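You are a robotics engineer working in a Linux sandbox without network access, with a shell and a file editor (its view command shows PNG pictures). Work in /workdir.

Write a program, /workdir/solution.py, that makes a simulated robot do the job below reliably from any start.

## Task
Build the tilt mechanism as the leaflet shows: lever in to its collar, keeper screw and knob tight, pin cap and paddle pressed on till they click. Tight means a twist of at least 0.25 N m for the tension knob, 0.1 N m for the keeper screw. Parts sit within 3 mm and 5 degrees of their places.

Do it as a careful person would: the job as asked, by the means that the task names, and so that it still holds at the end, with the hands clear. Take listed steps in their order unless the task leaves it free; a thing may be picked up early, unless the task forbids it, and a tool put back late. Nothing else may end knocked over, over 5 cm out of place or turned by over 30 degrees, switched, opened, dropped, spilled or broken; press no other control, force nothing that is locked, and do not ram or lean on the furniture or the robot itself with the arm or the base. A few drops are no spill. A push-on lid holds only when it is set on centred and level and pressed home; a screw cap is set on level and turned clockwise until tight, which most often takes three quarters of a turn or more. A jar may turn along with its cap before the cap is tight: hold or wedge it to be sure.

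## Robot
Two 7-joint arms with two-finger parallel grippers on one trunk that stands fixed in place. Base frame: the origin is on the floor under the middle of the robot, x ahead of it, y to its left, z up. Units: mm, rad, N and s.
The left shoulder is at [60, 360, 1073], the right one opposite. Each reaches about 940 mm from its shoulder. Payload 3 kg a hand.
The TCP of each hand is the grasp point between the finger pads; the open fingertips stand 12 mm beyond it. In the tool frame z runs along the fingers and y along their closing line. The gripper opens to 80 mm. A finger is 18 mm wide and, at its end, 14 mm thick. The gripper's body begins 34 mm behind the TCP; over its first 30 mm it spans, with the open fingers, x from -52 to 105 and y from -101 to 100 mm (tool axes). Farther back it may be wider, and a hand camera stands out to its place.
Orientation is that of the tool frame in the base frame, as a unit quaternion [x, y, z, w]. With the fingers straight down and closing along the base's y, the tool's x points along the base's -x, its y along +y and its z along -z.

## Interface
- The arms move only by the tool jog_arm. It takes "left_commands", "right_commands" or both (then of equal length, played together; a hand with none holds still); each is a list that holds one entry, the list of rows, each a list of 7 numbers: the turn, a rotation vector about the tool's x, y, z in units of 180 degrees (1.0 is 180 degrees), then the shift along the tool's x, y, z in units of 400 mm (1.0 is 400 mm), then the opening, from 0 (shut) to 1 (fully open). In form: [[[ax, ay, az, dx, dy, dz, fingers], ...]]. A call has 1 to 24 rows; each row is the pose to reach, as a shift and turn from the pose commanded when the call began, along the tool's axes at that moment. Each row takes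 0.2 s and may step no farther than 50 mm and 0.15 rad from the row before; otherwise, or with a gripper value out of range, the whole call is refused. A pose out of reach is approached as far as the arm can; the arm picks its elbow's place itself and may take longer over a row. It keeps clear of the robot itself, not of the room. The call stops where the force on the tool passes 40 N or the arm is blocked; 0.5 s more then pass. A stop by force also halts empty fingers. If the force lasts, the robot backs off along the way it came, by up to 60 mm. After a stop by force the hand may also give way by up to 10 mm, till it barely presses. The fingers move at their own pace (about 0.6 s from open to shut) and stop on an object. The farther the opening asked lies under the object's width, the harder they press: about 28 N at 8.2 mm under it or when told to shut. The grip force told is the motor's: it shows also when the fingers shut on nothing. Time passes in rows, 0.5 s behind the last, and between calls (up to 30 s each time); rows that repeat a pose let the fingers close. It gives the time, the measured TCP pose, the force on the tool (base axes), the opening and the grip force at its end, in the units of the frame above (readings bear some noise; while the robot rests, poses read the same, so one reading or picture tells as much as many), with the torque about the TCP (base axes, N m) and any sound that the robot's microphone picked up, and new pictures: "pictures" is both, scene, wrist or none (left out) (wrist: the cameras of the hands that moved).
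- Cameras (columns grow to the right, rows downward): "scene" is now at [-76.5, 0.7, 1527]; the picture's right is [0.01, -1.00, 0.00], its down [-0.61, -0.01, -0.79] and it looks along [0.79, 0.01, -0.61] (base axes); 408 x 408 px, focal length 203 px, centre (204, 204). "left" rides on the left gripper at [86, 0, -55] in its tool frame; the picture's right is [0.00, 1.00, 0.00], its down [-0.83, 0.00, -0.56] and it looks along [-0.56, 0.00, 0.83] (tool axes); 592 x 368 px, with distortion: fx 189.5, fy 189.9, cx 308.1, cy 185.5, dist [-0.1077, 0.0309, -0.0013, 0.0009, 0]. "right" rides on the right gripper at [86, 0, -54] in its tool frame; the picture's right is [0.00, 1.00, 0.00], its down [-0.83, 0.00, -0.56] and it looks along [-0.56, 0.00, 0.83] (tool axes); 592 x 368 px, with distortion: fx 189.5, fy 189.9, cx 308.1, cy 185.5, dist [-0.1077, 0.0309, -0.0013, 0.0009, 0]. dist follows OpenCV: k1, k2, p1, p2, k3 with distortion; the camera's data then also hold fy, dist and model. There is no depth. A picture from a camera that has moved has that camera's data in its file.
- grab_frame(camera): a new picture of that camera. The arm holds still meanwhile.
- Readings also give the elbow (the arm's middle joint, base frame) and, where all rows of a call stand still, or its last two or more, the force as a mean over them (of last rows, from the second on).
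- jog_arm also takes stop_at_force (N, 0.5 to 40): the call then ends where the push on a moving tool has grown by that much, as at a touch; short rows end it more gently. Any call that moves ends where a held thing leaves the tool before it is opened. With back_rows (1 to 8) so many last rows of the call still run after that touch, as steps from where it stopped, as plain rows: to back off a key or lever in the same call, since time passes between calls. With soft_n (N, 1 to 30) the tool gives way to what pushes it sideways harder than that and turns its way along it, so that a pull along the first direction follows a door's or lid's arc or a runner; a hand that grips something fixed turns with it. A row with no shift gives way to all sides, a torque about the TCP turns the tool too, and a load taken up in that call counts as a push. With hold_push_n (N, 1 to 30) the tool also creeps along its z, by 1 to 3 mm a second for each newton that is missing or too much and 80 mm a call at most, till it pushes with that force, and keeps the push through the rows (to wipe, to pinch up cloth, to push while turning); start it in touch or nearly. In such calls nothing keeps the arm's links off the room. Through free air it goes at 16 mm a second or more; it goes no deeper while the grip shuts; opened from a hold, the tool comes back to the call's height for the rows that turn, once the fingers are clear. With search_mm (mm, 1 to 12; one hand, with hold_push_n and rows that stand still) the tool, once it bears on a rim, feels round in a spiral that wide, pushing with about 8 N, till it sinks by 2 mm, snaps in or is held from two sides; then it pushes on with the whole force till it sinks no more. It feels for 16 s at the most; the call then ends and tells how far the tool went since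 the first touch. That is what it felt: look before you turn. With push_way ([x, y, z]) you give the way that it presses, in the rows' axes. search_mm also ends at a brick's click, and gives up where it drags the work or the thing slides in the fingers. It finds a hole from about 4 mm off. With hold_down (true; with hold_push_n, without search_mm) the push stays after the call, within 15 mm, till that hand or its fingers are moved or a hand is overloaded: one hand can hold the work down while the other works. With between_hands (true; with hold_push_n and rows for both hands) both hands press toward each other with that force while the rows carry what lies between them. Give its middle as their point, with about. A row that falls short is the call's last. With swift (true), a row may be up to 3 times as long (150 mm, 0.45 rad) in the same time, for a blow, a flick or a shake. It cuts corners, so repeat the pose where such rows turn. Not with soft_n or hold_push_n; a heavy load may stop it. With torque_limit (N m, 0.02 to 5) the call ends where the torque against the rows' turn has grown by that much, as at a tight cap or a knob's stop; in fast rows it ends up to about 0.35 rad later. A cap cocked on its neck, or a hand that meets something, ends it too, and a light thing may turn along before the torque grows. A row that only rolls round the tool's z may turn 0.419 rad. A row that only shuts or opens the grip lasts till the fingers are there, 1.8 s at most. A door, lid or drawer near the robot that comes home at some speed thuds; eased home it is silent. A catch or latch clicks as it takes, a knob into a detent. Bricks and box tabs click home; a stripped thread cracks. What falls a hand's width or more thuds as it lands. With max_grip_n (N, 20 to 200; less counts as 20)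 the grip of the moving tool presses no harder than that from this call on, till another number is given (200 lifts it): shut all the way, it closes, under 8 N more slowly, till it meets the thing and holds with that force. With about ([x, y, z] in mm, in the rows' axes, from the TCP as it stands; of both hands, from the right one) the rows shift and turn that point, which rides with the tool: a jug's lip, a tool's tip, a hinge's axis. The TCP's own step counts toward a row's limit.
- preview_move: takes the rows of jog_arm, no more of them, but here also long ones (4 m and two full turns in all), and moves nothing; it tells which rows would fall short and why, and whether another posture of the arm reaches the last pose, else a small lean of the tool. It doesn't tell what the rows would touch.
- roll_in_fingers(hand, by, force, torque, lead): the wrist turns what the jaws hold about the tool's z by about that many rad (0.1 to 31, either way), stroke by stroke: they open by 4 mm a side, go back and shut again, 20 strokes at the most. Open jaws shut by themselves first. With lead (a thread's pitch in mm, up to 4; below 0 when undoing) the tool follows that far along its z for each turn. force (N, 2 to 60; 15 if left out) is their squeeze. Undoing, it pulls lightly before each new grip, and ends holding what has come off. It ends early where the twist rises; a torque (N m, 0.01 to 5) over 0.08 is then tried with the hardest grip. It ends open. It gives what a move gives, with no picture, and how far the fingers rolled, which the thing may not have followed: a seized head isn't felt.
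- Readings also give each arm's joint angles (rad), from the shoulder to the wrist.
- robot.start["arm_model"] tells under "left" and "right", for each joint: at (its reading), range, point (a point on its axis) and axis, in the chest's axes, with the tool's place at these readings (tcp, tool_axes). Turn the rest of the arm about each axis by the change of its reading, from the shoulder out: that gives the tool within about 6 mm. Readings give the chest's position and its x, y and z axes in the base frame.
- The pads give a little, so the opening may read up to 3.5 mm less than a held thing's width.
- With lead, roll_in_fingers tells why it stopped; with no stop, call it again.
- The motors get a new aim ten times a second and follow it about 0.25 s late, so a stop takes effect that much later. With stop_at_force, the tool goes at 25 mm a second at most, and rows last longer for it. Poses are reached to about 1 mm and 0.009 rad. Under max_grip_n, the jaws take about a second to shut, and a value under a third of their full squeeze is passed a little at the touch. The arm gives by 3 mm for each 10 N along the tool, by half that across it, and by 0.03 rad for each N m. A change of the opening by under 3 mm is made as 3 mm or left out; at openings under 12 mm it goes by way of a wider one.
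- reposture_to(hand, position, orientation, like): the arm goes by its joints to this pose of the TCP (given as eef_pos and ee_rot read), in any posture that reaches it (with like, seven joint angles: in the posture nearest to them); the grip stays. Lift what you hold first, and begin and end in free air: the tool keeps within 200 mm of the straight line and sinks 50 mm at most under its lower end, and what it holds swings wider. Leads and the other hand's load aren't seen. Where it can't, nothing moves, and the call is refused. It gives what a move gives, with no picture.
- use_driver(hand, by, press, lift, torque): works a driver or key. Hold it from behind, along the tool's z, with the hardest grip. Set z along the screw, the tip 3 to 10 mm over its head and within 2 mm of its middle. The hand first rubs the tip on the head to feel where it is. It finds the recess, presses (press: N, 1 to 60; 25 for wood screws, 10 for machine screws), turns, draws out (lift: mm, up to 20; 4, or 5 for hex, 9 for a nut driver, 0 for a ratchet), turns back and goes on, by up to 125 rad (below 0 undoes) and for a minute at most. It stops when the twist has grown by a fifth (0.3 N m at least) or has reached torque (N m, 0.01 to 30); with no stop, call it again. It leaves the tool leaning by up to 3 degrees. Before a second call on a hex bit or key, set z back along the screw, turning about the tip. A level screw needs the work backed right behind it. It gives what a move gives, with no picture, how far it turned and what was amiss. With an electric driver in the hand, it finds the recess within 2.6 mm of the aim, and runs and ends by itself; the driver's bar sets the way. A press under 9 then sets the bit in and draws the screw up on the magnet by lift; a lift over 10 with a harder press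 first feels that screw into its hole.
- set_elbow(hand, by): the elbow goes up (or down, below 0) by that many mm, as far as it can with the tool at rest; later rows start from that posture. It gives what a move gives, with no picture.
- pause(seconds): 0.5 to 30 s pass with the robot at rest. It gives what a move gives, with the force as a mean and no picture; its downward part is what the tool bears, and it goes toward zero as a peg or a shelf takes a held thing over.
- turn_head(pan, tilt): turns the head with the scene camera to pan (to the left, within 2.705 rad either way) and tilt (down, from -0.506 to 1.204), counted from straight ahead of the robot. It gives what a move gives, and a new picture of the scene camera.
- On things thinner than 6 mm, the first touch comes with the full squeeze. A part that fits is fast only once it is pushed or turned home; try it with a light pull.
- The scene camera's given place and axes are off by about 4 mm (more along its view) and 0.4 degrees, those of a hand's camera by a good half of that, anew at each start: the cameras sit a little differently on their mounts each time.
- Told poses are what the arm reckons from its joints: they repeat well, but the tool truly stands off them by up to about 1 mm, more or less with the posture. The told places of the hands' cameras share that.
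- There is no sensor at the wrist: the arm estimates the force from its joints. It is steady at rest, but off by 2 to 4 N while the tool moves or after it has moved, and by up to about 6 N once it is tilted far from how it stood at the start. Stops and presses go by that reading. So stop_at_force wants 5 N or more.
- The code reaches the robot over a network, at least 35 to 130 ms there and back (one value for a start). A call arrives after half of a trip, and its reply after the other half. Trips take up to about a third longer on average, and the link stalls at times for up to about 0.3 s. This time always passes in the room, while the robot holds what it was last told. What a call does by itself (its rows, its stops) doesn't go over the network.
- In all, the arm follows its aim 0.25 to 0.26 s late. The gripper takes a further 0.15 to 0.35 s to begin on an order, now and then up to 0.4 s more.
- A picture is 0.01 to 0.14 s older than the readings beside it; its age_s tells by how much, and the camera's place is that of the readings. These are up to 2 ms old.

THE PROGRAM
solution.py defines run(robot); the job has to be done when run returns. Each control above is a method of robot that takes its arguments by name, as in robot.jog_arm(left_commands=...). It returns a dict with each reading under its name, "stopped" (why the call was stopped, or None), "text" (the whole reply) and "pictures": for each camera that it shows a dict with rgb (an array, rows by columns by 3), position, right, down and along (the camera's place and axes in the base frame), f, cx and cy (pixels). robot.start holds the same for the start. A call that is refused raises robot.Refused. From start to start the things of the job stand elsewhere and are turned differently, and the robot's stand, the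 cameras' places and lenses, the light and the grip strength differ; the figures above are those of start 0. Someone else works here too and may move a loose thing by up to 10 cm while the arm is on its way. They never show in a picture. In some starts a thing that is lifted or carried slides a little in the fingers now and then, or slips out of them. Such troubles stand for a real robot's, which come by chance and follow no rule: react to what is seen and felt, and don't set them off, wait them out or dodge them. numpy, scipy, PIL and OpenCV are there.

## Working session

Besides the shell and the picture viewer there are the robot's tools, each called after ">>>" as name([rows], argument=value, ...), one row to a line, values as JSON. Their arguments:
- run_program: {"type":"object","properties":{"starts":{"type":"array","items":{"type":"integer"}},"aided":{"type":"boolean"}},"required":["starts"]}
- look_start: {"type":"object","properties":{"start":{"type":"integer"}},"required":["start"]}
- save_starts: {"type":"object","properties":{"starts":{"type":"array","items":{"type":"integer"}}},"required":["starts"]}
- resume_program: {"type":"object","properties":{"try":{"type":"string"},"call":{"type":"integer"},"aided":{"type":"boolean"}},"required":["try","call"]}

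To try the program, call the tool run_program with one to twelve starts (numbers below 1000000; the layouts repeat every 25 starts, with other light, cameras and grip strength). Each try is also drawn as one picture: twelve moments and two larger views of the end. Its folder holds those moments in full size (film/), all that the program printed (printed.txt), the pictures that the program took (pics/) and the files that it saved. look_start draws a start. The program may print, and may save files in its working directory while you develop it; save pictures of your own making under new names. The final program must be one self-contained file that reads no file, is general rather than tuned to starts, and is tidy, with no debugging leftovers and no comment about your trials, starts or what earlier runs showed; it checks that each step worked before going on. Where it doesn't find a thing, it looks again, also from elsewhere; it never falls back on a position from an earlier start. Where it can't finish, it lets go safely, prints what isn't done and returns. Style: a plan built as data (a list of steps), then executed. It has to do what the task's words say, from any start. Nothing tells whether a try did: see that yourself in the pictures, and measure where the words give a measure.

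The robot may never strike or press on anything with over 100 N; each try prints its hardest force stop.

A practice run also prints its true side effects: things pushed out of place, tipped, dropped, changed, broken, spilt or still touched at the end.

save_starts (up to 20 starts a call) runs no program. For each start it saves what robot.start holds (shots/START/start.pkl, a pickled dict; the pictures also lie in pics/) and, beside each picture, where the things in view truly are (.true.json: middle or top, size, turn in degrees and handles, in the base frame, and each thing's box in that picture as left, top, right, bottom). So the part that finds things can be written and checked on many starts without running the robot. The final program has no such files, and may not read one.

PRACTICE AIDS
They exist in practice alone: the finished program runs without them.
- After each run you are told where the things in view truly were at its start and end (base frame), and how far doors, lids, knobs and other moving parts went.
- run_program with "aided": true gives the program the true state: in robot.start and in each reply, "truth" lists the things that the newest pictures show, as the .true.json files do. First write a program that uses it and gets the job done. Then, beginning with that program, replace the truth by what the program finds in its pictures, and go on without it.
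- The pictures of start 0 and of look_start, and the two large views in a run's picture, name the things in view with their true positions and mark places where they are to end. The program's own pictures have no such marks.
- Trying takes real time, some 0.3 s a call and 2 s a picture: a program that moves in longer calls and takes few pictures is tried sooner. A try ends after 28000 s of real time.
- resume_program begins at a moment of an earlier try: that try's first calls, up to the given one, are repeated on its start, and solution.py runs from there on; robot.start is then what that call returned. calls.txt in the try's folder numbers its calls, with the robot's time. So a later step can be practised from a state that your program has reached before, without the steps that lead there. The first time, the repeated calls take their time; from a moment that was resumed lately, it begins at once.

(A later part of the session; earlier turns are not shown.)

```bash
cd /workdir && ls src dev && wc -l src/*.py && cat src/f_sight.py
```

```text
dev:
base.py
build.sh
camlib.py
cf.py
cmpset.py
col1.py
conf.py
d1.py
d2.py
dl.sh
drop.py
dry.py
dry2.py
dryall.sh
ev.sh
ev_knob.py
ev_plate.py
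evset.py
exp1.py
exp10.py
exp11.py
exp12.py
exp2.py
exp3.py
exp4.py
exp5.py
exp6.py
exp7.py
exp8.py
exp9.py
explib.py
fitlib.py
ins.py
k1.py
k2.py
k3.py
k4.py
k5.py
k6.py
kin.py
lab.py
lab_cap.py
lab_cap2.py
lab_drv.py
lab_push.py
lab_rock.py
ld.py
lg.sh
logx.py
ls.py
m_fing.py
m_parts.py
m_plate.py
mc.py
mkset.py
mont.py
off.py
offshot.py
res.py
rests.py
s1.py
s10.py
s11.py
s12.py
s13.py
s2.py
s3.py
s4.py
s5.py
s6.py
s7.py
s8.py
s9.py
short.sh
side.py
slips.py
sr.py
sr2.py
surv.py
sv.py
t1.py
t2.py
t3.py
t4.py
t5.py
t6.py
t7.py
t8.py
table.py
tipdata.py
tr.py
view.py

src:
a_geometry.py
b_models.py
b_parts.py
c_camera.py
c_camera2.py
d_hand.py
e_bench.py
f_sight.py
g_moves.py
h_steps.py
   245 src/a_geometry.py
   123 src/b_models.py
   153 src/b_parts.py
   184 src/c_camera.py
   241 src/c_camera2.py
   228 src/d_hand.py
   184 src/e_bench.py
   235 src/f_sight.py
   269 src/g_moves.py
   506 src/h_steps.py
  2368 total


# ---------------------------------------------------------------- looking

def view(bench, hand, points, distance, earlier=(), *unhidden, steep=False):
    """A picture of the points from a free side on which little hides them, and on which no earlier one was taken."""
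    bench.park(hand.other)
    target, points = (points.min(0) + points.max(0)) / 2, points[::len(points) // 40 + 1]
    blockers = [(shape, inv(pose)) for shape, pose in bench.things(*unhidden)]
    _, extents, axes = np.linalg.svd(points - points.mean(0))
    across = np.eye(3) - np.outer(axes[0], axes[0]) * (extents[0] > 3 * extents[1])  # a rod has to be seen from around it
    tools, costs = [], []
    for azimuth, tilt, farther in itertools.product(range(-120, 121, 20), (0, -11, -22, 12), (1, 1.17, 1.35)):
        tool = turn(Z, azimuth) @ turn(Y, tilt) @ DOWN
        camera = tool @ hand.lens
        eye = target - unit(camera[:3, 2] - 0.45 * steep * camera[:3, 1]) * distance * farther
        hidden = np.any([shape.hides(apply(back, points), apply(back, eye), 0) for shape, back in blockers], 0)
        repeats = sum(ramp(angle(across @ camera[:3, 2], across @ shot.camera[:3, 2]), 35, 15) for shot in earlier)
        tools.append(shift(eye - camera[:3, 3]) @ tool)
        costs.append(8 * hidden.mean() + 5 * repeats + abs(tilt) / 30 + 3 * (farther - 1) + apart(tools[-1], hand.aim) / 200)
    best, _ = bench.rate(hand, [[tool] for tool in tools], 80, bench.cloud(hand), costs, 15)
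    if best is None:
        raise Trouble(f"the {hand.name} hand has no place to look from")
    bench.travel(hand, tools[best], 80)
    return hand.look()


def views(bench, hand, name, pose, count, earlier=()):
    """Pictures of a part from several sides; the loose screw shows best from close above."""
    shots, steep = list(earlier), name == "screw" and name not in bench.mounted
    distance = 105 if steep else 125 + 0.45 * SHAPES[name].size.max()
    for _ in range(count):
        shots.append(view(bench, hand, apply(pose, SHAPES[name].cloud), distance, shots, name, steep=steep))
    return shots


def looker(bench, name, point):
    """The hand to look at a point with: the part's own, unless the point lies well on the other side."""
    hand = bench.hand_for(name)
    return hand if (point[1] - bench.board[1, 3]) * hand.side > -120 else hand.other


def levelled(bench, name, pose):
    """The pose set flat on the board or the table, if it is nearly so."""
    axis, middle = pose[:3, 2], apply(pose, SHAPES[name].middle)
    for slope, _ in PARTS[name].rests:
        level = unit(axis * (1, 1, 0) + 1e-6 * X) * np.cos(np.radians(slope)) + Z * np.sin(np.radians(slope))
        flat = about(pose, middle, swing(axis, level))
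        for height in (BOARD, TABLE):
            if angle(axis, level) < 6 and abs(grounded(name, flat, height) - flat)[2, 3] < 2.5:
                return grounded(name, flat, height)
    return pose


def either_way(name, pose):
    return [pose, pose @ shift(0, 0, SHAPES[name].size[2]) @ turn(X, 180)]


def collar_end(shots, pose):
    """The loose lever's pose, turned round if its shiny collar breaks the dark rod at the other end."""
    def contrast(end):
        tones = np.array([shot.sample(shot.tone, shot.project(apply(end, along(*range(63, 89))) + 5 * Z)) for shot in shots])
        return np.abs(tones[:, 7:-7] - (tones[:, :-14] + tones[:, 14:]) / 2).max(1).sum()

    return max(either_way("lever", pose), key=contrast)


def open_end(bench, shots, pose):
    """The loose cap's pose, turned over if its hole shows at the other end."""
    ends = either_way("cap", pose)
    facing = lambda shot, i: unit(ends[i][:3, 3] - shot.camera[:3, 3]) @ ends[i][:3, 2]
    while True:
        shot, i = max(itertools.product(shots, (0, 1)), key=lambda pair: facing(*pair))
        if facing(shot, i) > 0.45 or len(shots) > 4:
            return ends[i if find_ring(shot, ends[i], 6, 2)[0] > 0.3 else 1 - i]
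        shots = views(bench, shot.hand, "cap", pose, 1, shots)


def confirm(bench, name, pose):
    """Looks closely at where a loose part is thought to be, and notes its pose if it is there."""
    middle = apply(pose, SHAPES[name].middle)
    hand = looker(bench, name, middle)
    shots = views(bench, hand, name, pose, 3 if name == "screw" else 2)
    evidence = Evidence(shots, bench.board, bench.things(name))
    fits = [evidence.examine(name, pose)]
    if fits[0].support < 0.4:
        fits = distinct(name, fits + evidence.search(name, middle, 20 + 0.6 * SHAPES[name].size.max()))[:2]
        if fits[0].support > 0.08 and name not in ("screw", "plate"):  # one more view decides
            fits = evidence.improve(name, fits)
            shots = views(bench, hand, name, fits[0].pose, 1, shots)
            evidence = Evidence(shots, bench.board, bench.things(name))
            fits = evidence.improve(name, [evidence.examine(name, found.pose) for found in fits[:3]])
    found = fits[0]
    if found.support > 0.21:
        pose = open_end(bench, shots, found.pose) if name == "cap" else found.pose
        bench.poses[name] = levelled(bench, name, collar_end(shots, pose) if name == "lever" else pose)
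        bench.missing.pop(name, None)
        bench.rivals.pop(name, None)
    return name in bench.poses


def locate(bench, name):
    """Makes sure where a loose part lies: looks where it was last seen, then around there, then all over the table."""
    if name in bench.poses:
        bench.missing[name] = bench.poses.pop(name)
    last = bench.missing.get(name)
    if last is not None and any(confirm(bench, name, pose) for pose in [last, *bench.rivals.get(name, ())]):
        return
    start = apply(bench.board, (0, 400 * bench.hand_for(name).side, 0)) if last is None else apply(last, SHAPES[name].middle)
    centres = sorted(apply(bench.board, list(itertools.product((-120, 70), range(-450, 631, 180), [0]))), key=lambda c: norm(c - start))
    patch = np.array(list(itertools.product((-60, 0, 60), (-60, 0, 60), [5])))
    for centre in [start * (1, 1, 0) + BOARD * Z] + centres:
        shots = []
        for _ in range(2):
            shots.append(view(bench, looker(bench, name, centre), centre + patch, 200, shots))
        fits = Evidence(shots, bench.board, bench.things()).search(name, centre, 120 + SHAPES[name].size.max() / 2)
        for found in distinct(name, fits)[:2]:
            if found.support > 0.2 and confirm(bench, name, found.pose):
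                return
    raise Trouble(f"the {name} is not to be found")


def distinct(name, fits):
    """The fits that are not at the place of a better one, best first."""
    fits = ranked(fits)
    middles = [apply(found.pose, SHAPES[name].middle) for found in fits]
    return [found for i, found in enumerate(fits) if all(norm(middles[i] - other) > 20 for other in middles[:i])]


def fit_plate(bench, pose, shots, slack, reaches):
    """Fits the plate, with what is on it, near the pose."""
    blockers = bench.things("plate", *bench.mounted) + [(SHAPES[name], pose @ seat) for name, seat in bench.mounted.items()]
    found = fit(SHAPES["plate"], pose, shots, (slack, slack, 1, 0, 0, slack / 2), reaches, blockers, pose)
    found.pose = grounded("plate", found.pose, BOARD)
    return found


def sight_plate(bench, hand, shots=()):
    """Measures the plate anew; if it is not where it was, looks for it around there."""
    plate = bench.poses["plate"]
    shots = list(shots) or views(bench, hand, "plate", plate, 1)
    found = fit_plate(bench, plate, shots, 2, (4, 3, 2, 1.5))
    if found.support < 0.3:
        shots = views(bench, hand, "plate", plate, 2, shots)
        evidence = Evidence(shots, bench.board, bench.things("plate", *bench.mounted))
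        poses = [plate] + [found.pose for found in evidence.search("plate", plate[:3, 3], 260)]
        found = max((fit_plate(bench, pose, shots, 6, (8, 6, 4, 3, 2, 1.5)) for pose in poses), key=lambda f: f.support)
        if found.support < 0.22:
            raise Trouble("the plate is not to be found")
    bench.poses["plate"], bench.watcher = found.pose, hand


def check_load(bench, hand, shot):
    """Measures how the part lies in the fingers."""
    name = hand.held
    pose, blockers = bench.pose(name), bench.things(name)
    if name == "screw":  # the lower it hangs, the nearer to the camera its head shows
        contrast, centre = find_ring(shot, pose @ shift(0, 0, 14.6), 3.6, 5.2)
        nearer = centre @ unit(apply(inv(pose), shot.camera[:3, 3]) * (1, 1, 0))
        pose = pose @ shift(0, 0, -np.clip(nearer, 0, 2.5) * (contrast > 0 and not hand.grip.rough))
    elif name == DRIVER:
        pose = fit(SHAPES[name], pose, [shot], (1, 0.3, 1.5, 0.3, 0.3, 0.1), (6, 4, 3, 2, 1.5), blockers, hand.pose).pose
    else:  # it may have slid down between the pads; too little of the cap shows to tell
        down = unit(hand.pose[:3, 1] * hand.pose[2, 1] - Z)
        fits = [fit(SHAPES[name], shift(slid * down) @ pose, [shot], (1, 0.1, 0.5, 0.2, 0.4, 0.2), blockers=blockers, axes=hand.pose)
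                for slid in ((0,) if name == "cap" else (0, 3, 6, 9))]
        merits = [max(fits[0].support, 0.19), *(found.support * share for found, share in zip(fits[1:], (0.86, 0.76, 0.68)))]
        pose = fits[np.argmax(merits)].pose
    hand.grip = replace(hand.grip, pose=inv(pose) @ hand.pose)


def seated(bench, name, shots):
    """The pose of a part if the shots show it where it was put on the plate, else None."""
    put = bench.pose(name)
    if name == "screw":  # it shows best by filling the dark hole in the keeper
        hole = bench.poses["plate"] @ shift(*SCREW_HOLE, 59.5)
        return put if max(find_ring(shot, hole, 5.5, 1.8)[0] for shot in shots) < 0.55 else None
    found = fit(SHAPES[name], put, shots, (2, 2, 2, 2, 2, 2), (5, 4, 3, 2, 1.5), bench.things(name))
    off = (apply(inv(put) @ found.pose, SHAPES[name].middle) - SHAPES[name].middle) / (3.5, 3.5, 6 if name == "cap" else 3.5)
    return found.pose if found.support > PARTS[name].plain and norm(off) < 1 and angle(found.pose[:3, 2], put[:3, 2]) < 9 else None


def check_seat(bench, hand, name):
    """Looks whether a part is where it was put on the plate, and returns its pose there; if not, it counts as loose."""
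    shots = []
    for count in (1 + (name == "cap"), 1, 1):  # from one side, a cap that has fallen right down looks seated
        shots = views(bench, hand, name, bench.pose(name), count, shots)
        sight_plate(bench, hand, shots)
        pose = seated(bench, name, shots)
        if pose is not None:
            return inv(bench.poses["plate"]) @ pose
    bench.poses[name] = bench.pose(name)
    del bench.mounted[name]
    raise Trouble(f"the {name} is not in its seat")


def survey(bench):
    """Looks over the table with both hands, and finds the board and the parts."""
    shots = []
    for hand, places in ((bench.left, ((630, 170), (740, 200), (750, 440), (630, 460))),
                         (bench.right, ((630, -70), (740, -100), (750, -340), (630, -360)))):
        hand.fingers(80)
        own = [hand.look()]
        for x, y in places:
            hand.line(shift(x, y, 925) @ turn(Y, 12 * (x > 700)) @ DOWN)
            own.append(hand.look())
        hand.line(parked(hand))
        find_pads(hand, own[:3])
        calibrate(hand, own)
        shots += own
    board = find_board(shots)
    if board.support < 0.15:
        raise Trouble("the parts board is not to be found")
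    bench.poses = {"board": board.pose, "surroundings": board.pose}
    ground = apply(board.pose, list(itertools.product(range(-160, 161, 10), range(-430, 431, 10), [0])))
    for hand in bench.hands:
        colours = [shot.sample(shot.smooth, shot.project(ground[shot.sees(ground)])) for shot in shots if shot.hand is hand]
        hand.wood = np.median(np.vstack(colours), 0)
    for least, name in itertools.product((0.33, 0.15), PARTS):
        if name not in bench.poses:
            found, *others = distinct(name, Evidence(shots, bench.board, bench.things()).search(name, bench.board[:3, 3], 999))
            if found.support > least:
                bench.poses[name] = levelled(bench, name, found.pose)
                bench.rivals[name] = [other.pose for other in others[:3] if other.support > 0.75 * found.support]
    for name in PARTS:
        if name not in bench.poses:
            with suppress(Trouble):  # it may yet show when its neighbours are gone
                locate(bench, name)


def calibrate_cameras(bench):
    for hand in bench.hands[::-1]:
        shots = views(bench, hand, "plate", bench.poses["plate"], 4)
        sight_plate(bench, hand, shots)
        bench.poses["plate"] = grounded("plate", calibrate(hand, shots, bench.poses["plate"]), BOARD)
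```

```bash
cd /workdir && cat src/c_camera2.py
```

```text
# ---------------------------------------------------------------- finding things

CELL = 2.5


def ramp(value, low, high):
    return np.clip((value - low) / (high - low), 0, 1)


def cells(low, high):
    return np.stack(np.meshgrid(np.arange(low[0], high[0], CELL), np.arange(low[1], high[1], CELL), indexing="ij"), -1)


def beyond(board, points):
    """How far the points lie outside the board's outline."""
    return (np.abs(apply(inv(board), points)[..., :2]) - (175, 450)).max(-1)


def floor(board, points, margin=0):
    """The height of the board or the table under the points."""
    return np.where(beyond(board, points) < margin, BOARD, TABLE)


def gleam(shot, pose, moves):
    """How much brighter the head of a lying screw shows than what is next to it, for each move in the picture."""
    if abs(pose[2, 2]) > 0.9:
        return 5
    spots = np.array([(-4.8, 0, 13.2), (-2.3, 0, 9), (-2, 4.2, 13.4), (-2, -4.2, 13.4)])
    tones = shot.sample(shot.tone, shot.project(apply(frame(pose[:3, 2], pose[:3, 3]), spots)) + moves)
    return 10 * np.tanh(3 * (tones[..., 0] - tones[..., 1:].max(-1)))


class Evidence:
    """The colours in some shots, leaving out the pixels that known things explain."""

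    def __init__(self, shots, board=None, blockers=()):
        self.shots, self.board, self.blockers, self.layers = shots, board, blockers, {}

    def colours(self, shot, colour):
        """For each pixel how much it looks like the colour, measured against the board's wood, and if it counts."""
        height, width = shot.rgb.shape[:2]
        spread = lambda values: cv2.resize(np.float32(values).reshape(height // 4, width // 4), (width, height))
        eye, rays = shot.camera[:3, 3], shot.rays(np.mgrid[1.5:width:4, 1.5:height:4].T.reshape(-1, 2))
        counts = shot.sees(eye + 1000 * rays, () if colour == "orange" else self.blockers, 3)  # nothing but the cap is orange
        red, green, blue = np.moveaxis(np.log((shot.smooth + 10) / (shot.hand.wood + 10)), 2, 0)
        if colour == "wood":
            return np.dstack([ramp(red - blue, -0.3, -0.15) * ramp(green, -0.9, -0.6), spread(counts) ** 2])
        behind = eye + rays * (TABLE - eye[2]) / np.minimum(rays[:, 2:], -0.01)
        table = spread((apply(inv(self.board), behind)[:, :2] > (-218, -595)).all(1)) * (blue - red < 0.75)
        behind = eye + rays * (BOARD - eye[2]) / np.minimum(rays[:, 2:], -0.01)
        bare = np.uint8(np.where((table > 0.5) | (colour == "speck"), shot.rgb[..., 2], shot.hand.wood[2]))
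        around = np.log((cv2.medianBlur(bare, 17 if colour == "speck" else 125) + 10.0) / (shot.hand.wood[2] + 10))
        on_board, hue = spread(beyond(self.board, behind)) < -3, blue - red
        table_hue = np.median(np.r_[hue[(table > 0.5) & ~on_board & (hue > 0.3)], 0.48])
        unlike_table = np.maximum(ramp(table_hue - hue, 0.04, 0.1), ramp(around - blue, 0.1, 0.3)) * ramp(hue, 0.14, 0.24)
        grey = np.maximum(ramp(hue, 0.05, 0.22) * on_board, cv2.morphologyEx(np.float32(unlike_table), cv2.MORPH_OPEN, None))
        plain = ramp(green - red, -0.3, -0.1)
        like = {"grey": np.maximum(grey, ramp(-green, 0.6, 1)) * plain,
                "dark": np.maximum(grey * ramp(-green, 0, 0.3), ramp(-green, 0.5, 0.9)) * plain,
                "speck": np.maximum(grey * on_board, ramp(np.abs(around - blue), 0.05, 0.25)) * ramp(green - red, -0.08, -0.02),
                "red": ramp(red + blue - 2 * green, 0.3, 0.6),
                "orange": ramp(red - blue, 0.25, 0.55) * ramp(green - blue, 0, 0.15)}[colour]
        return np.dstack([like, spread(counts) ** 2 * table])

    def agreement(self, colour, points):
        """How much the shots agree that the points have the colour; near shots count most."""
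        if colour not in self.layers:
            self.layers[colour] = [np.float32(self.colours(shot, colour)) for shot in self.shots]
        total = weights = 0
        for shot, layers in zip(self.shots, self.layers[colour]):
            values = shot.sample(layers, shot.project(points))
            weight = values[..., 1] * (300 / np.maximum(norm(points - shot.camera[:3, 3]), 200)) ** 3
            total, weights = total + weight * values[..., 0], weights + weight
        return np.float32(total / (weights + 0.15))

    def painted(self, name, pose):
        """How well the inside of a part at this pose has the part's colours."""
        shares = []
        for colour, low, high in PARTS[name].paints:
            points = SHAPES[name].between(low, high)
            shares.append(self.agreement(colour, apply(pose, 0.8 * points + 0.2 * points.mean(0))).mean())
        return np.mean(shares)

    def candidates(self, name, rest, ground, count):
        """The likeliest poses of a part that rests in the given way somewhere on the ground."""
        shape = SHAPES[name]
        radius = (norm(apply(rest, shape.corners)[:, :2]).max() // CELL + 4) * CELL
        around = cells((-radius, -radius), (radius + 1, radius + 1))
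        headings = np.zeros(1) if PARTS[name].spin < 180 and abs(rest[2, 2]) > 0.99 else np.arange(0, 360, 7.5 if radius > 70 else 20)
        slices = []
        for colour, low, high in PARTS[name].paints:
            heights = apply(rest, shape.between(low, high))[:, 2]
            for share in (0.03, 0.48, 0.95) if np.ptp(heights) > 12 and abs(rest[2, 2]) > 0.9 else (0.48,):
                height = heights.min() + share * np.ptp(heights)
                points = np.dstack([around, around[..., :1] * 0 + height]).reshape(-1, 3)
                slices.append((self.agreement(colour, ground + height * Z) ** 2, points, low, high))
        scores = np.zeros((len(headings), *ground.shape[:2]), np.float32)
        for score, yaw in zip(scores, headings):
            local = [(apply(inv(turn(Z, yaw) @ rest), points), low, high) for _, points, low, high in slices]
            away = np.array([np.max([shape.distance(p), low - p[:, 2], p[:, 2] - high], 0) for p, low, high in local])
            inside, halo = away < 0.3, (away > 2) & (away < 7)
            kernels = np.float32(inside / inside.sum() - 0.7 * halo / halo.sum()).reshape(-1, *around.shape[:2])
            matches = [cv2.filter2D(seen, -1, kernel, borderType=cv2.BORDER_CONSTANT) for (seen, *_), kernel in zip(slices, kernels)]
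            score += np.sum(matches, 0) + 8 * (len(PARTS[name].paints) > 1) * np.min(matches, 0)  # both colours have to show
        index = np.indices(scores.shape, sparse=True)
        for _ in range(count):
            k, i, j = np.unravel_index(scores.argmax(), scores.shape)
            yield shift(ground[i, j]) @ turn(Z, headings[k]) @ rest
            alike = np.abs((headings - headings[k] + 180) % 360 - 180) < 50
            scores[alike[index[0]] & (np.hypot(index[1] - i, index[2] - j) * CELL < max(0.55 * radius, 10))] = -9

    def weigh(self, name, found, least=0):
        """Lets a fit's support count the part's colours too; what lies over the table's front edge is only that edge."""
        on_table = ramp(apply(inv(self.board) @ found.pose, SHAPES[name].middle)[0], -212, -204)
        found.support *= max(ramp(self.painted(name, found.pose), -0.1, 0.6), least) * ramp(found.count, 0, 30) * on_table
        return found

    def overlap(self, name, pose):
        """How deep a part at this pose would reach into the known things."""
        points = apply(pose, SHAPES[name].cloud)
        return -min(shape.distance(apply(inv(at), points)).min() for shape, at in self.blockers)

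    def nearest(self, point, count):
        return sorted(self.shots, key=lambda s: norm(s.camera[:3, 3] - point) + 999 * ~s.sees(point[None], self.blockers)[0])[:count]

    def scan_screw(self, centre, radius, poses):
        """The screw is too small and shiny to be drawn onto its edges, so its poses are tried all around the centre."""
        ground = centre + np.moveaxis(np.mgrid[-radius:radius + 1, -radius:radius + 1, :1], 0, -1)[:, :, 0]
        ground[..., 2] = floor(self.board, ground)
        origin, shots = ground.mean((0, 1)), self.nearest(centre, 3)
        scores = np.zeros((len(poses), *ground.shape[:2]), np.float32)
        for shot in shots:
            moves = (shot.project(ground + 4 * Z) - shot.project(origin + 4 * Z))[:, :, None]
            for score, pose in zip(scores, shift(origin) @ poses):
                own = np.float32(shot.along_edges(SHAPES["screw"], pose, moves) + gleam(shot, pose, moves))
                score += cv2.GaussianBlur(own + cv2.dilate(own, None), (0, 0), 0.6) / 2 / len(shots)
        k, i, j = np.unravel_index(scores.argmax(), scores.shape)
        best = shift(ground[i, j]) @ poses[k]
        room = min(shape.distance(apply(inv(pose), ground[i, j][None] + 4 * Z))[0] for shape, pose in self.blockers)
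        return Fit(best, scores.max() / 60 * ramp(self.painted("screw", best), 0, 0.25) * ramp(room, -20, 14), 0)

    def refit(self, name, pose):
        """Fits a part that should be very near the pose."""
        middle = apply(pose, SHAPES[name].middle)
        if name == "screw":
            return self.scan_screw(middle, 3, [grounded(name, shift(-middle) @ pose, 0)])
        return self.weigh(name, fit(SHAPES[name], pose, self.shots, (2, 2, 0.1, 0.1, 0.1, 2), blockers=self.blockers), 0.3)

    def examine(self, name, pose):
        """Fits a part near the pose; at the board's edge it may lean."""
        shape, middle = SHAPES[name], apply(pose, SHAPES[name].middle)
        if name == "screw":
            lying = [turn(Z, yaw) @ resting(name, *PARTS[name].rests[0]) for yaw in range(0, 360, 15)]
            return self.scan_screw(middle, 8, lying + [resting(name, *INVERTED)])
        outside = beyond(self.board, apply(pose, shape.corners))
        poses, slack = [pose], (4, 4, 0.5, 0.3, 0.3, 8)
        if outside.min() < 2 and outside.max() > -2 and shape.size.max() < 100:
            out = unit([beyond(self.board, middle + axis) - beyond(self.board, middle) for axis in np.eye(3)])
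            edge = (middle - out * beyond(self.board, middle)) * (1, 1, 0) + BOARD * Z
            poses.append(about(grounded(name, pose, BOARD), edge, turn(np.cross(Z, out), 19)))
            slack = (4, 4, 3, 8, 8, 8)
        reaches = (6, 4, 3, 2, 1.5) if shape.size.max() > 30 else (3, 2, 1.5, 1.5)
        fits = [fit(shape, pose, self.nearest(middle, 4), slack, reaches, self.blockers) for pose in poses]
        return self.weigh(name, max(fits, key=lambda f: f.support))

    def loosen(self, name, pose):
        """Fits a part that may lean, perch or have slid: tries from poses scattered around the best one so far."""
        shape, chance, best = SHAPES[name], np.random.default_rng(0), Fit(pose, 0, 0)
        spread = np.r_[2 + shape.size / 12, [min(400 / shape.size.max(), 12)] * 3]
        for _ in range(90):
            centre = best.pose @ shift(shape.middle)
            start = centre @ twist(chance.normal(0, spread) * (chance.random(6) < 0.45) * bool(best.support)) @ inv(centre) @ best.pose
            found = self.weigh(name, fit(shape, start, self.shots, (4, 4, 4, 8, 8, 8), blockers=self.blockers))
            corners = apply(found.pose, shape.corners)
            if found.support > best.support and (corners[:, 2] - floor(self.board, corners, -2)).min() > -2.5:
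                best = found
        return replace(best, support=0.7 * best.support)

    def improve(self, name, fits):
        """The fits, best first; if none is good, with what loosening makes of the best two."""
        fits = ranked(fits)
        return fits if fits[0].support > 0.36 else ranked(fits + [self.loosen(name, found.pose) for found in fits[:2]])

    def ground(self, xy):
        """The points on the table, the board or the plate's deck at these places."""
        points = np.dstack([xy, floor(self.board, np.dstack([xy, xy[..., :1]]))])
        for pose in (pose for shape, pose in self.blockers if shape is SHAPES["plate"]):
            inside = lambda z: SHAPES["plate"].distance(apply(inv(pose), points + z * Z).reshape(-1, 3)).reshape(xy.shape[:2]) < 0
            points[..., 2] += 18 * inside(9) + 2.8 * inside(19.4)
        return points

    def search(self, name, centre, radius):
        """The best places of a part within the radius of the centre, best first; a fallen part needs more support."""
        part, (x, y) = PARTS[name], self.board[:2, 3]
        low, high = np.maximum(centre[:2] - radius, (x - 225, y - 580)), np.minimum(centre[:2] + radius, (x + 195, y + 800))
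        ground = self.ground(cells(np.minimum(low, high - 20), np.maximum(high, low + 20)))
        fits = [] if part.cradle is None else [self.examine(name, self.board @ part.cradle)]
        if not fits or fits[0].support < 0.4:
            for rest in part.rests:
                fallen = rest != part.rests[0] and name != "screw"
                if not fallen or max(found.support for found in fits) < 0.33:
                    poses = self.candidates(name, resting(name, *rest), ground, 12 if name == "screw" else 6)
                    for found in [self.examine(name, pose) for pose in poses]:
                        found.support *= (0.75 if fallen else 1) * (0.5 if self.overlap(name, found.pose) > 3.5 else 1)
                        fits.append(found)
        return ranked(fits)


def ranked(fits):
    return sorted(fits, key=lambda found: -found.support)


def find_ring(shot, face, bright, dark):
    """Looks on a face, within 3 mm of its origin, for a bright and a dark circle of these radii: the contrast and the centre."""
    spots = np.moveaxis(np.mgrid[-3:3.1:0.25, -3:3.1:0.25, :1], 0, -1).reshape(-1, 1, 3)
    circle = np.array([turn(Z, degrees)[:3, 0] for degrees in range(0, 360, 15)])
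    tones = [shot.sample(shot.tone, shot.project(apply(face, spots + radius * circle))) for radius in (bright, dark)]
    contrast = np.sort(tones[0] - tones[1])[:, :len(circle) // 2].mean(1)
    return contrast.max(), spots[contrast.argmax(), 0]


def find_tip(shot, length):
    """The tip of the held screwdriver in the tool's frame, or None: the dark spot in which its shiny shaft ends."""
    tone = shot.smooth.mean(2)
    dark = cv2.GaussianBlur(np.log((cv2.medianBlur(np.uint8(tone), 15) + np.float32(15.5)) / (tone + 15)), (0, 0), 0.6)
    tips = np.array(list(itertools.product(np.arange(-25, 25, 0.25), np.arange(-15, 15, 0.25), [length])))
    at = lambda share, side=0: shot.sample(dark, shot.project(apply(shot.tool, tips * share + side * Y)), cv2.INTER_CUBIC)
    shaft = np.mean([np.minimum(at(share), 0.08) for share in np.arange(0.7, 0.96, 0.03)], 0)
    merit = at(0.99) + shaft - np.maximum(at(1.06), 0) - (at(0.99, 4.5) + at(0.99, -4.5)) / 2
    return tips[merit.argmax()] if merit.max() > 0.17 else None


def find_board(shots):
    xy = cells((450, -750), (1070, 850))
    ground = np.dstack([xy, np.full(xy.shape[:2], BOARD)])
    wood = Evidence(shots).agreement("wood", ground)
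    best = cv2.blur(wood, (int(900 / CELL), int(350 / CELL)), borderType=cv2.BORDER_CONSTANT).argmax()
    pose = shift(ground.reshape(-1, 3)[best])
    return fit(SHAPES["board"], pose, shots, (8, 8, 0, 0, 0, 2), (8, 6, 4, 3, 2, 1.5), axes=pose)
```

```bash
cd /workdir && export OMP_NUM_THREADS=1 && cat dev/sv.py && cat dev/ls.py && cat src/b_models.py && ls tries 2>/dev/null | tail -3; ls
```

```text
"""re-run the survey's search on logged pictures: python3 dev/sv.py RUN..."""
exec(open('/workdir/dev/ls.py').read())
for R in sys.argv[1:]:
    B=bench_at(R,step=1); cs=[c for c in calls(R) if c<=19]
    shots=[L(R,c) for c in cs]
    for s in shots:
        h=getattr(B,s.hand.name); s.hand.wood=h.wood; s.hand.mount=h.mount
    truth=shots[-1].truth
    B.poses={n:B.poses[n] for n in('board','surroundings')}; sup={}
    for least, name in itertools.product((0.33, 0.15), PARTS):
        if name not in B.poses:
            found, *others = distinct(name, Evidence(shots, B.board, B.things()).search(name, B.board[:3, 3], 999))
            sup[name]=found.support
            if found.support > least: B.poses[name] = levelled(B, name, found.pose)
    out=[]
    for n in PARTS:
        if n not in B.poses: out.append(f'{n} MISSING {sup[n]:.2f}')
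        elif n in truth:
            e=norm(B.middle(n)-truth[n]['centre'])
            if e>9: out.append(f'{n} off {e:.0f} {sup[n]:.2f}')
    print(R,out,flush=True)
"""exec(open('dev/ls.py').read()): L(run,call) -> Shot with .truth .state ; bench_at(run,call)"""
exec(open('/workdir/dev/base.py').read())
from PIL import Image
class FH:
    shapes={}; shape=Hand.shape
def L(run,call):
    d=pickle.load(open(f'/workdir/runs/{run}/shots/{call:04d}.pkl','rb'))
    hs=d['state']['hands'][d['hand']=='right']; h=FH(); h.name=d['hand']
    for k,v in hs.items(): setattr(h,k,v)
    pic=dict(d['pic']); pic['rgb']=cv2.imdecode(pic['rgb'],1)
    s=Shot(pic,h); s.truth,s.fresh,s.state,s.no=d['truth'],d['fresh'],d['state'],call
    return s
def calls(run): return [int(f[-8:-4]) for f in sorted(glob.glob(f'/workdir/runs/{run}/shots/*.pkl'))]
def bench_at(run,call=None,step=None):
    class Rb: start=pickle.load(open(f'/workdir/runs/{run}/start.pkl','rb'))
    B=Bench(Rb); s=L(run,call).state if call else pickle.load(open(f'/workdir/runs/{run}/state{step:02d}.pkl','rb'))
    B.poses,B.mounted,B.missing,B.homes=s["poses"],s["mounted"],s.get("missing",{}),s.get("homes",{})
    for h,d in zip(B.hands,s['hands']):
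        for k in('mount','wood','held','barred','aim','asked','lens','pose','joints','opening'): setattr(h,k,d[k])
        h.grip=d['grip'] and Grip(**d['grip'])
    return B
def TC(s,n): return np.array(s.truth[n]['centre'],float)
exec(open('/workdir/dev/offshot.py').read().split('def overlay')[1].join(['def overlay','']))
_bench_at=bench_at
def bench_at(*a,**k):
    B=_bench_at(*a,**k)
    for n,p in B.poses.items(): B.poses[n]=rigid(p[:3,:3],p[:3,3])
    for n,p in B.mounted.items(): B.mounted[n]=rigid(p[:3,:3],p[:3,3])
    return B


def plate_shape():
    """x runs toward the stud, y to the side of the pin's head, z up from the foot."""
    s = Shape(4).box((-125, 125), (-88, 88), (0, 18)).box((-112.5, 112.5), (-58.4, 45.1), (18, 20.8), edges=False)
    half = [(83.7, 45.1), (83.7, 80.3), (112.5, 80.3), (112.5, -80.3), (83.7, -80.3), (83.7, -58.4)]
    s.loop([(x, y, 20.5) for x, y in half + [(-x, y) for x, y in half[::-1]]])
    for side in (1, -1):
        s.prism([(-98.2, 20.5), (39.7, 20.5), (39.7, 32), (21.7, 65), (-62.5, 65), (-98.2, 28)],
                *sorted((30.2 * side, 33 * side)), axes=(0, 2, 1))
        for y in (30.2 * side, 33 * side):
            s.ring((PIVOT[0], y, PIVOT[1]), Y, 4.6).ring((LEVER_HOLE[0], y, LEVER_HOLE[1]), Y, 4.3)
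        s.ring((98.4, 67.2 * side, 23), Z, 6.6).ring((-98.4, 67.2 * side, 23), Z, 6.6)
    s.rod(20.5, 31.3, 3.1, at=(PEG, 0)).rod(20.5, 82, 3.8, at=(STUD, 0))
    for y in ((-57.6, -54.2), (-36.8, -33.3)):
        s.box((-87.3, -63.4), y, (55.7, 58))
    return s.box((-87.3, -63.4), (-57.6, -33.3), (20.5, 55.7)).ring((*SCREW_HOLE, 55.7), Z, 2.7)


def housing_shape():
    s = Shape(3).box((-75, 8.4), (-28.8, 28.8), (0, 50.7)).box((8.4, 74.8), (-24.4, 24.4), (0, 3.6))
    s.rod(50.7, 77.2, 19.5, at=(SOCKET, 0)).ring((SOCKET, 0, 77.2), Z, 15.2).ring((51.2, 0, 5.5), Z, 10.3)
    for y in (-28.8, 28.8):
        s.ring((-9.4, y, 22.3), Y, 4.3).ring((-61.5, y, 31), Y, 4.3)
    return s


def keeper_shape():
    s = Shape(2).box((-26.2, -0.9), (-7.6, 7.6), (18, 40.3)).box((-0.9, 25.9), (-7.6, 7.6), (18, 20.5))
    s.box((-26.2, -18.5), (-7.6, 7.6), (0, 18)).box((-9.2, -0.9), (-7.6, 7.6), (0, 18))
    return s.ring((15.9, 0, 20.5), Z, 3)


def paddle_shape():
    outline = [(-9, 24), (9, 24), (21.3, 41), (21.3, 70.5), (15, 77), (-15, 77), (-21.3, 70.5), (-21.3, 41)]
    return Shape(3).prism(outline, -7.7, 7.7, axes=(1, 2, 0)).rod(0, 24, 7.5)


def gripper_shape(opening):
    """In the tool's frame; all but the fingers is drawn a little too large."""
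    s = Shape().prism([(-21, -32), (21, -32), (34, -72), (34, -122), (-34, -122), (-34, -72)], -106, 106, (0, 2, 1), False)
    for side in (1, -1):
        y = lambda d: side * (opening / 2 + d)
        s.box((-9.2, 9.2), sorted((y(0), y(14))), (-5, 12.4), False)
        s.prism([(y(8), -5), (y(14), -5), (y(26), -24), (y(26), -34), (y(10), -34)], -10.5, 10.5, (1, 2, 0), False)
    s.box((-55, -25), (-27, 27), (-86, -34), False).box((20, 78), (-83, -20), (-150, -103), False)
    s.prism([(73, -56), (93, -42), (117, -66), (100, -86), (30, -104), (30, -83)], -22, 22, (0, 2, 1), False)
    return s.rod(-290, -100, 50, edges=False)


def board_shape():
    """The parts board with its cradles and its label; z is 0 on its top."""
    s = Shape(10).loop([(-175, -450, 0), (175, -450, 0), (175, 450, 0), (-175, 450, 0)])
    for x, half, places, top in ((-134, 10, (295, 340), 15), (-139, 10, (-110, -270), 15),
                                 (-78, 21, (-155,), 30), (-78, 31, (-248, -316), 30)):
        for y in places:
            s.box((x - half, x + half), (y - 6, y + 6), (0, top), False)
    s.box((-155, -125), (-405, -375), (0, 16), False).rod(0, 7, 10, at=(-5, 325), edges=False)
    return s.box((-174, -154), (314, 444), (-2, -1), False)


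def surroundings_shape():
    """The room that the leaflet and the cloth take up behind the board."""
    s = Shape().prism([(190, -9), (400, -9), (400, 300), (365, 300)], -230, 230, (0, 2, 1), False)
    return s.box((60, 300), (480, 700), (-9, 80), False)


def pad_marks(opening):
    """The edges between the dark pads and the fingers, as the hand's own camera sees them."""
    s = Shape(1.5)
    for side in (1, -1):
        inner, outer = side * (opening / 2 + 2), side * (opening / 2 + 9)
        s.line((9.6, inner, 8), (9.6, outer, 8)).line((9.6, outer, 7), (9.6, outer, -4.8))
        s.line((8.6, outer, -5.85), (-8.6, outer, -5.85)).line((-9.6, outer - side, -5.85), (-9.6, inner + side, -5.85))
    return s


# Places on the plate and in the housing.
PEG, STUD, SOCKET = -20.3, 65.4, -35.5
PIVOT, LEVER_HOLE, SCREW_HOLE = (5.8, 43), (-46.2, 52), (-75.3, -45.5)

# Round parts have their z along their axis and their origin at the end that goes in first.
SHAPES = {
    "board": board_shape(),
    "surroundings": surroundings_shape(),
    "plate": plate_shape(),
    "stop": Shape(2).rod(0, 14, 11).ring((0, 0, 14), Z, 4.3),
    "housing": housing_shape(),
    "pin": Shape(2).turned((0, 2.3), (4, 3.9), (78, 3.9), (78, 7.9), (91.5, 7.9)),
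    "cap": Shape(1.5).turned((0, 8.4), (15.2, 8.4), (16.7, 7)),
    "spring": Shape(2.5).rod(0, 39.2, 17).ring((0, 0, 39.2), Z, 13.1),
    "sleeve": Shape(3).rod(0, 37, 23).ring((0, 0, 37), Z, 18.5),
    "washer": Shape(2).rod(0, 4.8, 17.1).ring((0, 0, 4.8), Z, 5.3),
    "knob": Shape(3).turned((0, 16), (4, 16), (4, 24.3), (9, 26.7), (37, 26.7), (42, 24.3)),
    "lever": Shape(3).turned((0, 2.4), (5, 3.8), (74, 3.8), (74, 8.7), (77.3, 8.7), (77.3, 3.8), (220, 3.8)),
    "keeper": keeper_shape(),
    "screw": Shape(1).turned((0, 2.35), (11.7, 2.35), (11.7, 4.8), (14.5, 4.8), (15.6, 3.7)),
    "paddle": paddle_shape(),
    "gas lift": Shape(4).turned((0, 12), (25, 13.9), (85, 13.9), (85, 24.4), (200, 24.4)),
    "screwdriver": Shape(3).turned((0, 1.2), (4, 2.3), (103.5, 2.3), (103.5, 10.3), (107.5, 12.7), (126.5, 12.5), (152, 16),
                                   (195.5, 16.8), (204, 10)).ring((0, 0, 126.5), Z, 12.6).ring((0, 0, 191.5), Z, 16.8),
}

SHAPES["screwdriver"].corners[:, 0] *= 0.8  # its handle is flatter than it is wide

SEATS = {
    "stop": shift(PEG, 0, 21),
    "housing": shift(14.8, 0, 21),
    "pin": frame(Y, (PIVOT[0], -45, PIVOT[1])),
    "cap": frame(-Y, (PIVOT[0], -33.3, PIVOT[1])),
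    "spring": shift(STUD, 0, 25),
    "sleeve": shift(STUD, 0, 25),
    "washer": shift(STUD, 0, 65),
    "knob": shift(STUD, 0, 70),
    "lever": frame(-Y, (LEVER_HOLE[0], 41, LEVER_HOLE[1])),
    "keeper": shift(SCREW_HOLE[0] + 15.9, SCREW_HOLE[1], 37.7) @ turn(Z, 180),
    "screw": shift(*SCREW_HOLE, 46.5),
    "paddle": frame(-Y, (LEVER_HOLE[0], -157.3, LEVER_HOLE[1])),
    "gas lift": shift(14.8 + SOCKET, 0, 72),
}

BOARD, TABLE = 749.0, 740.0
WORK = shift(-55, 55, 0) @ turn(Z, -10)  # here the plate has all its feet on the board, and both hands reach all round it
__pycache__
dev
pics
runs
shots
solution.py
src
start0
tmp
```

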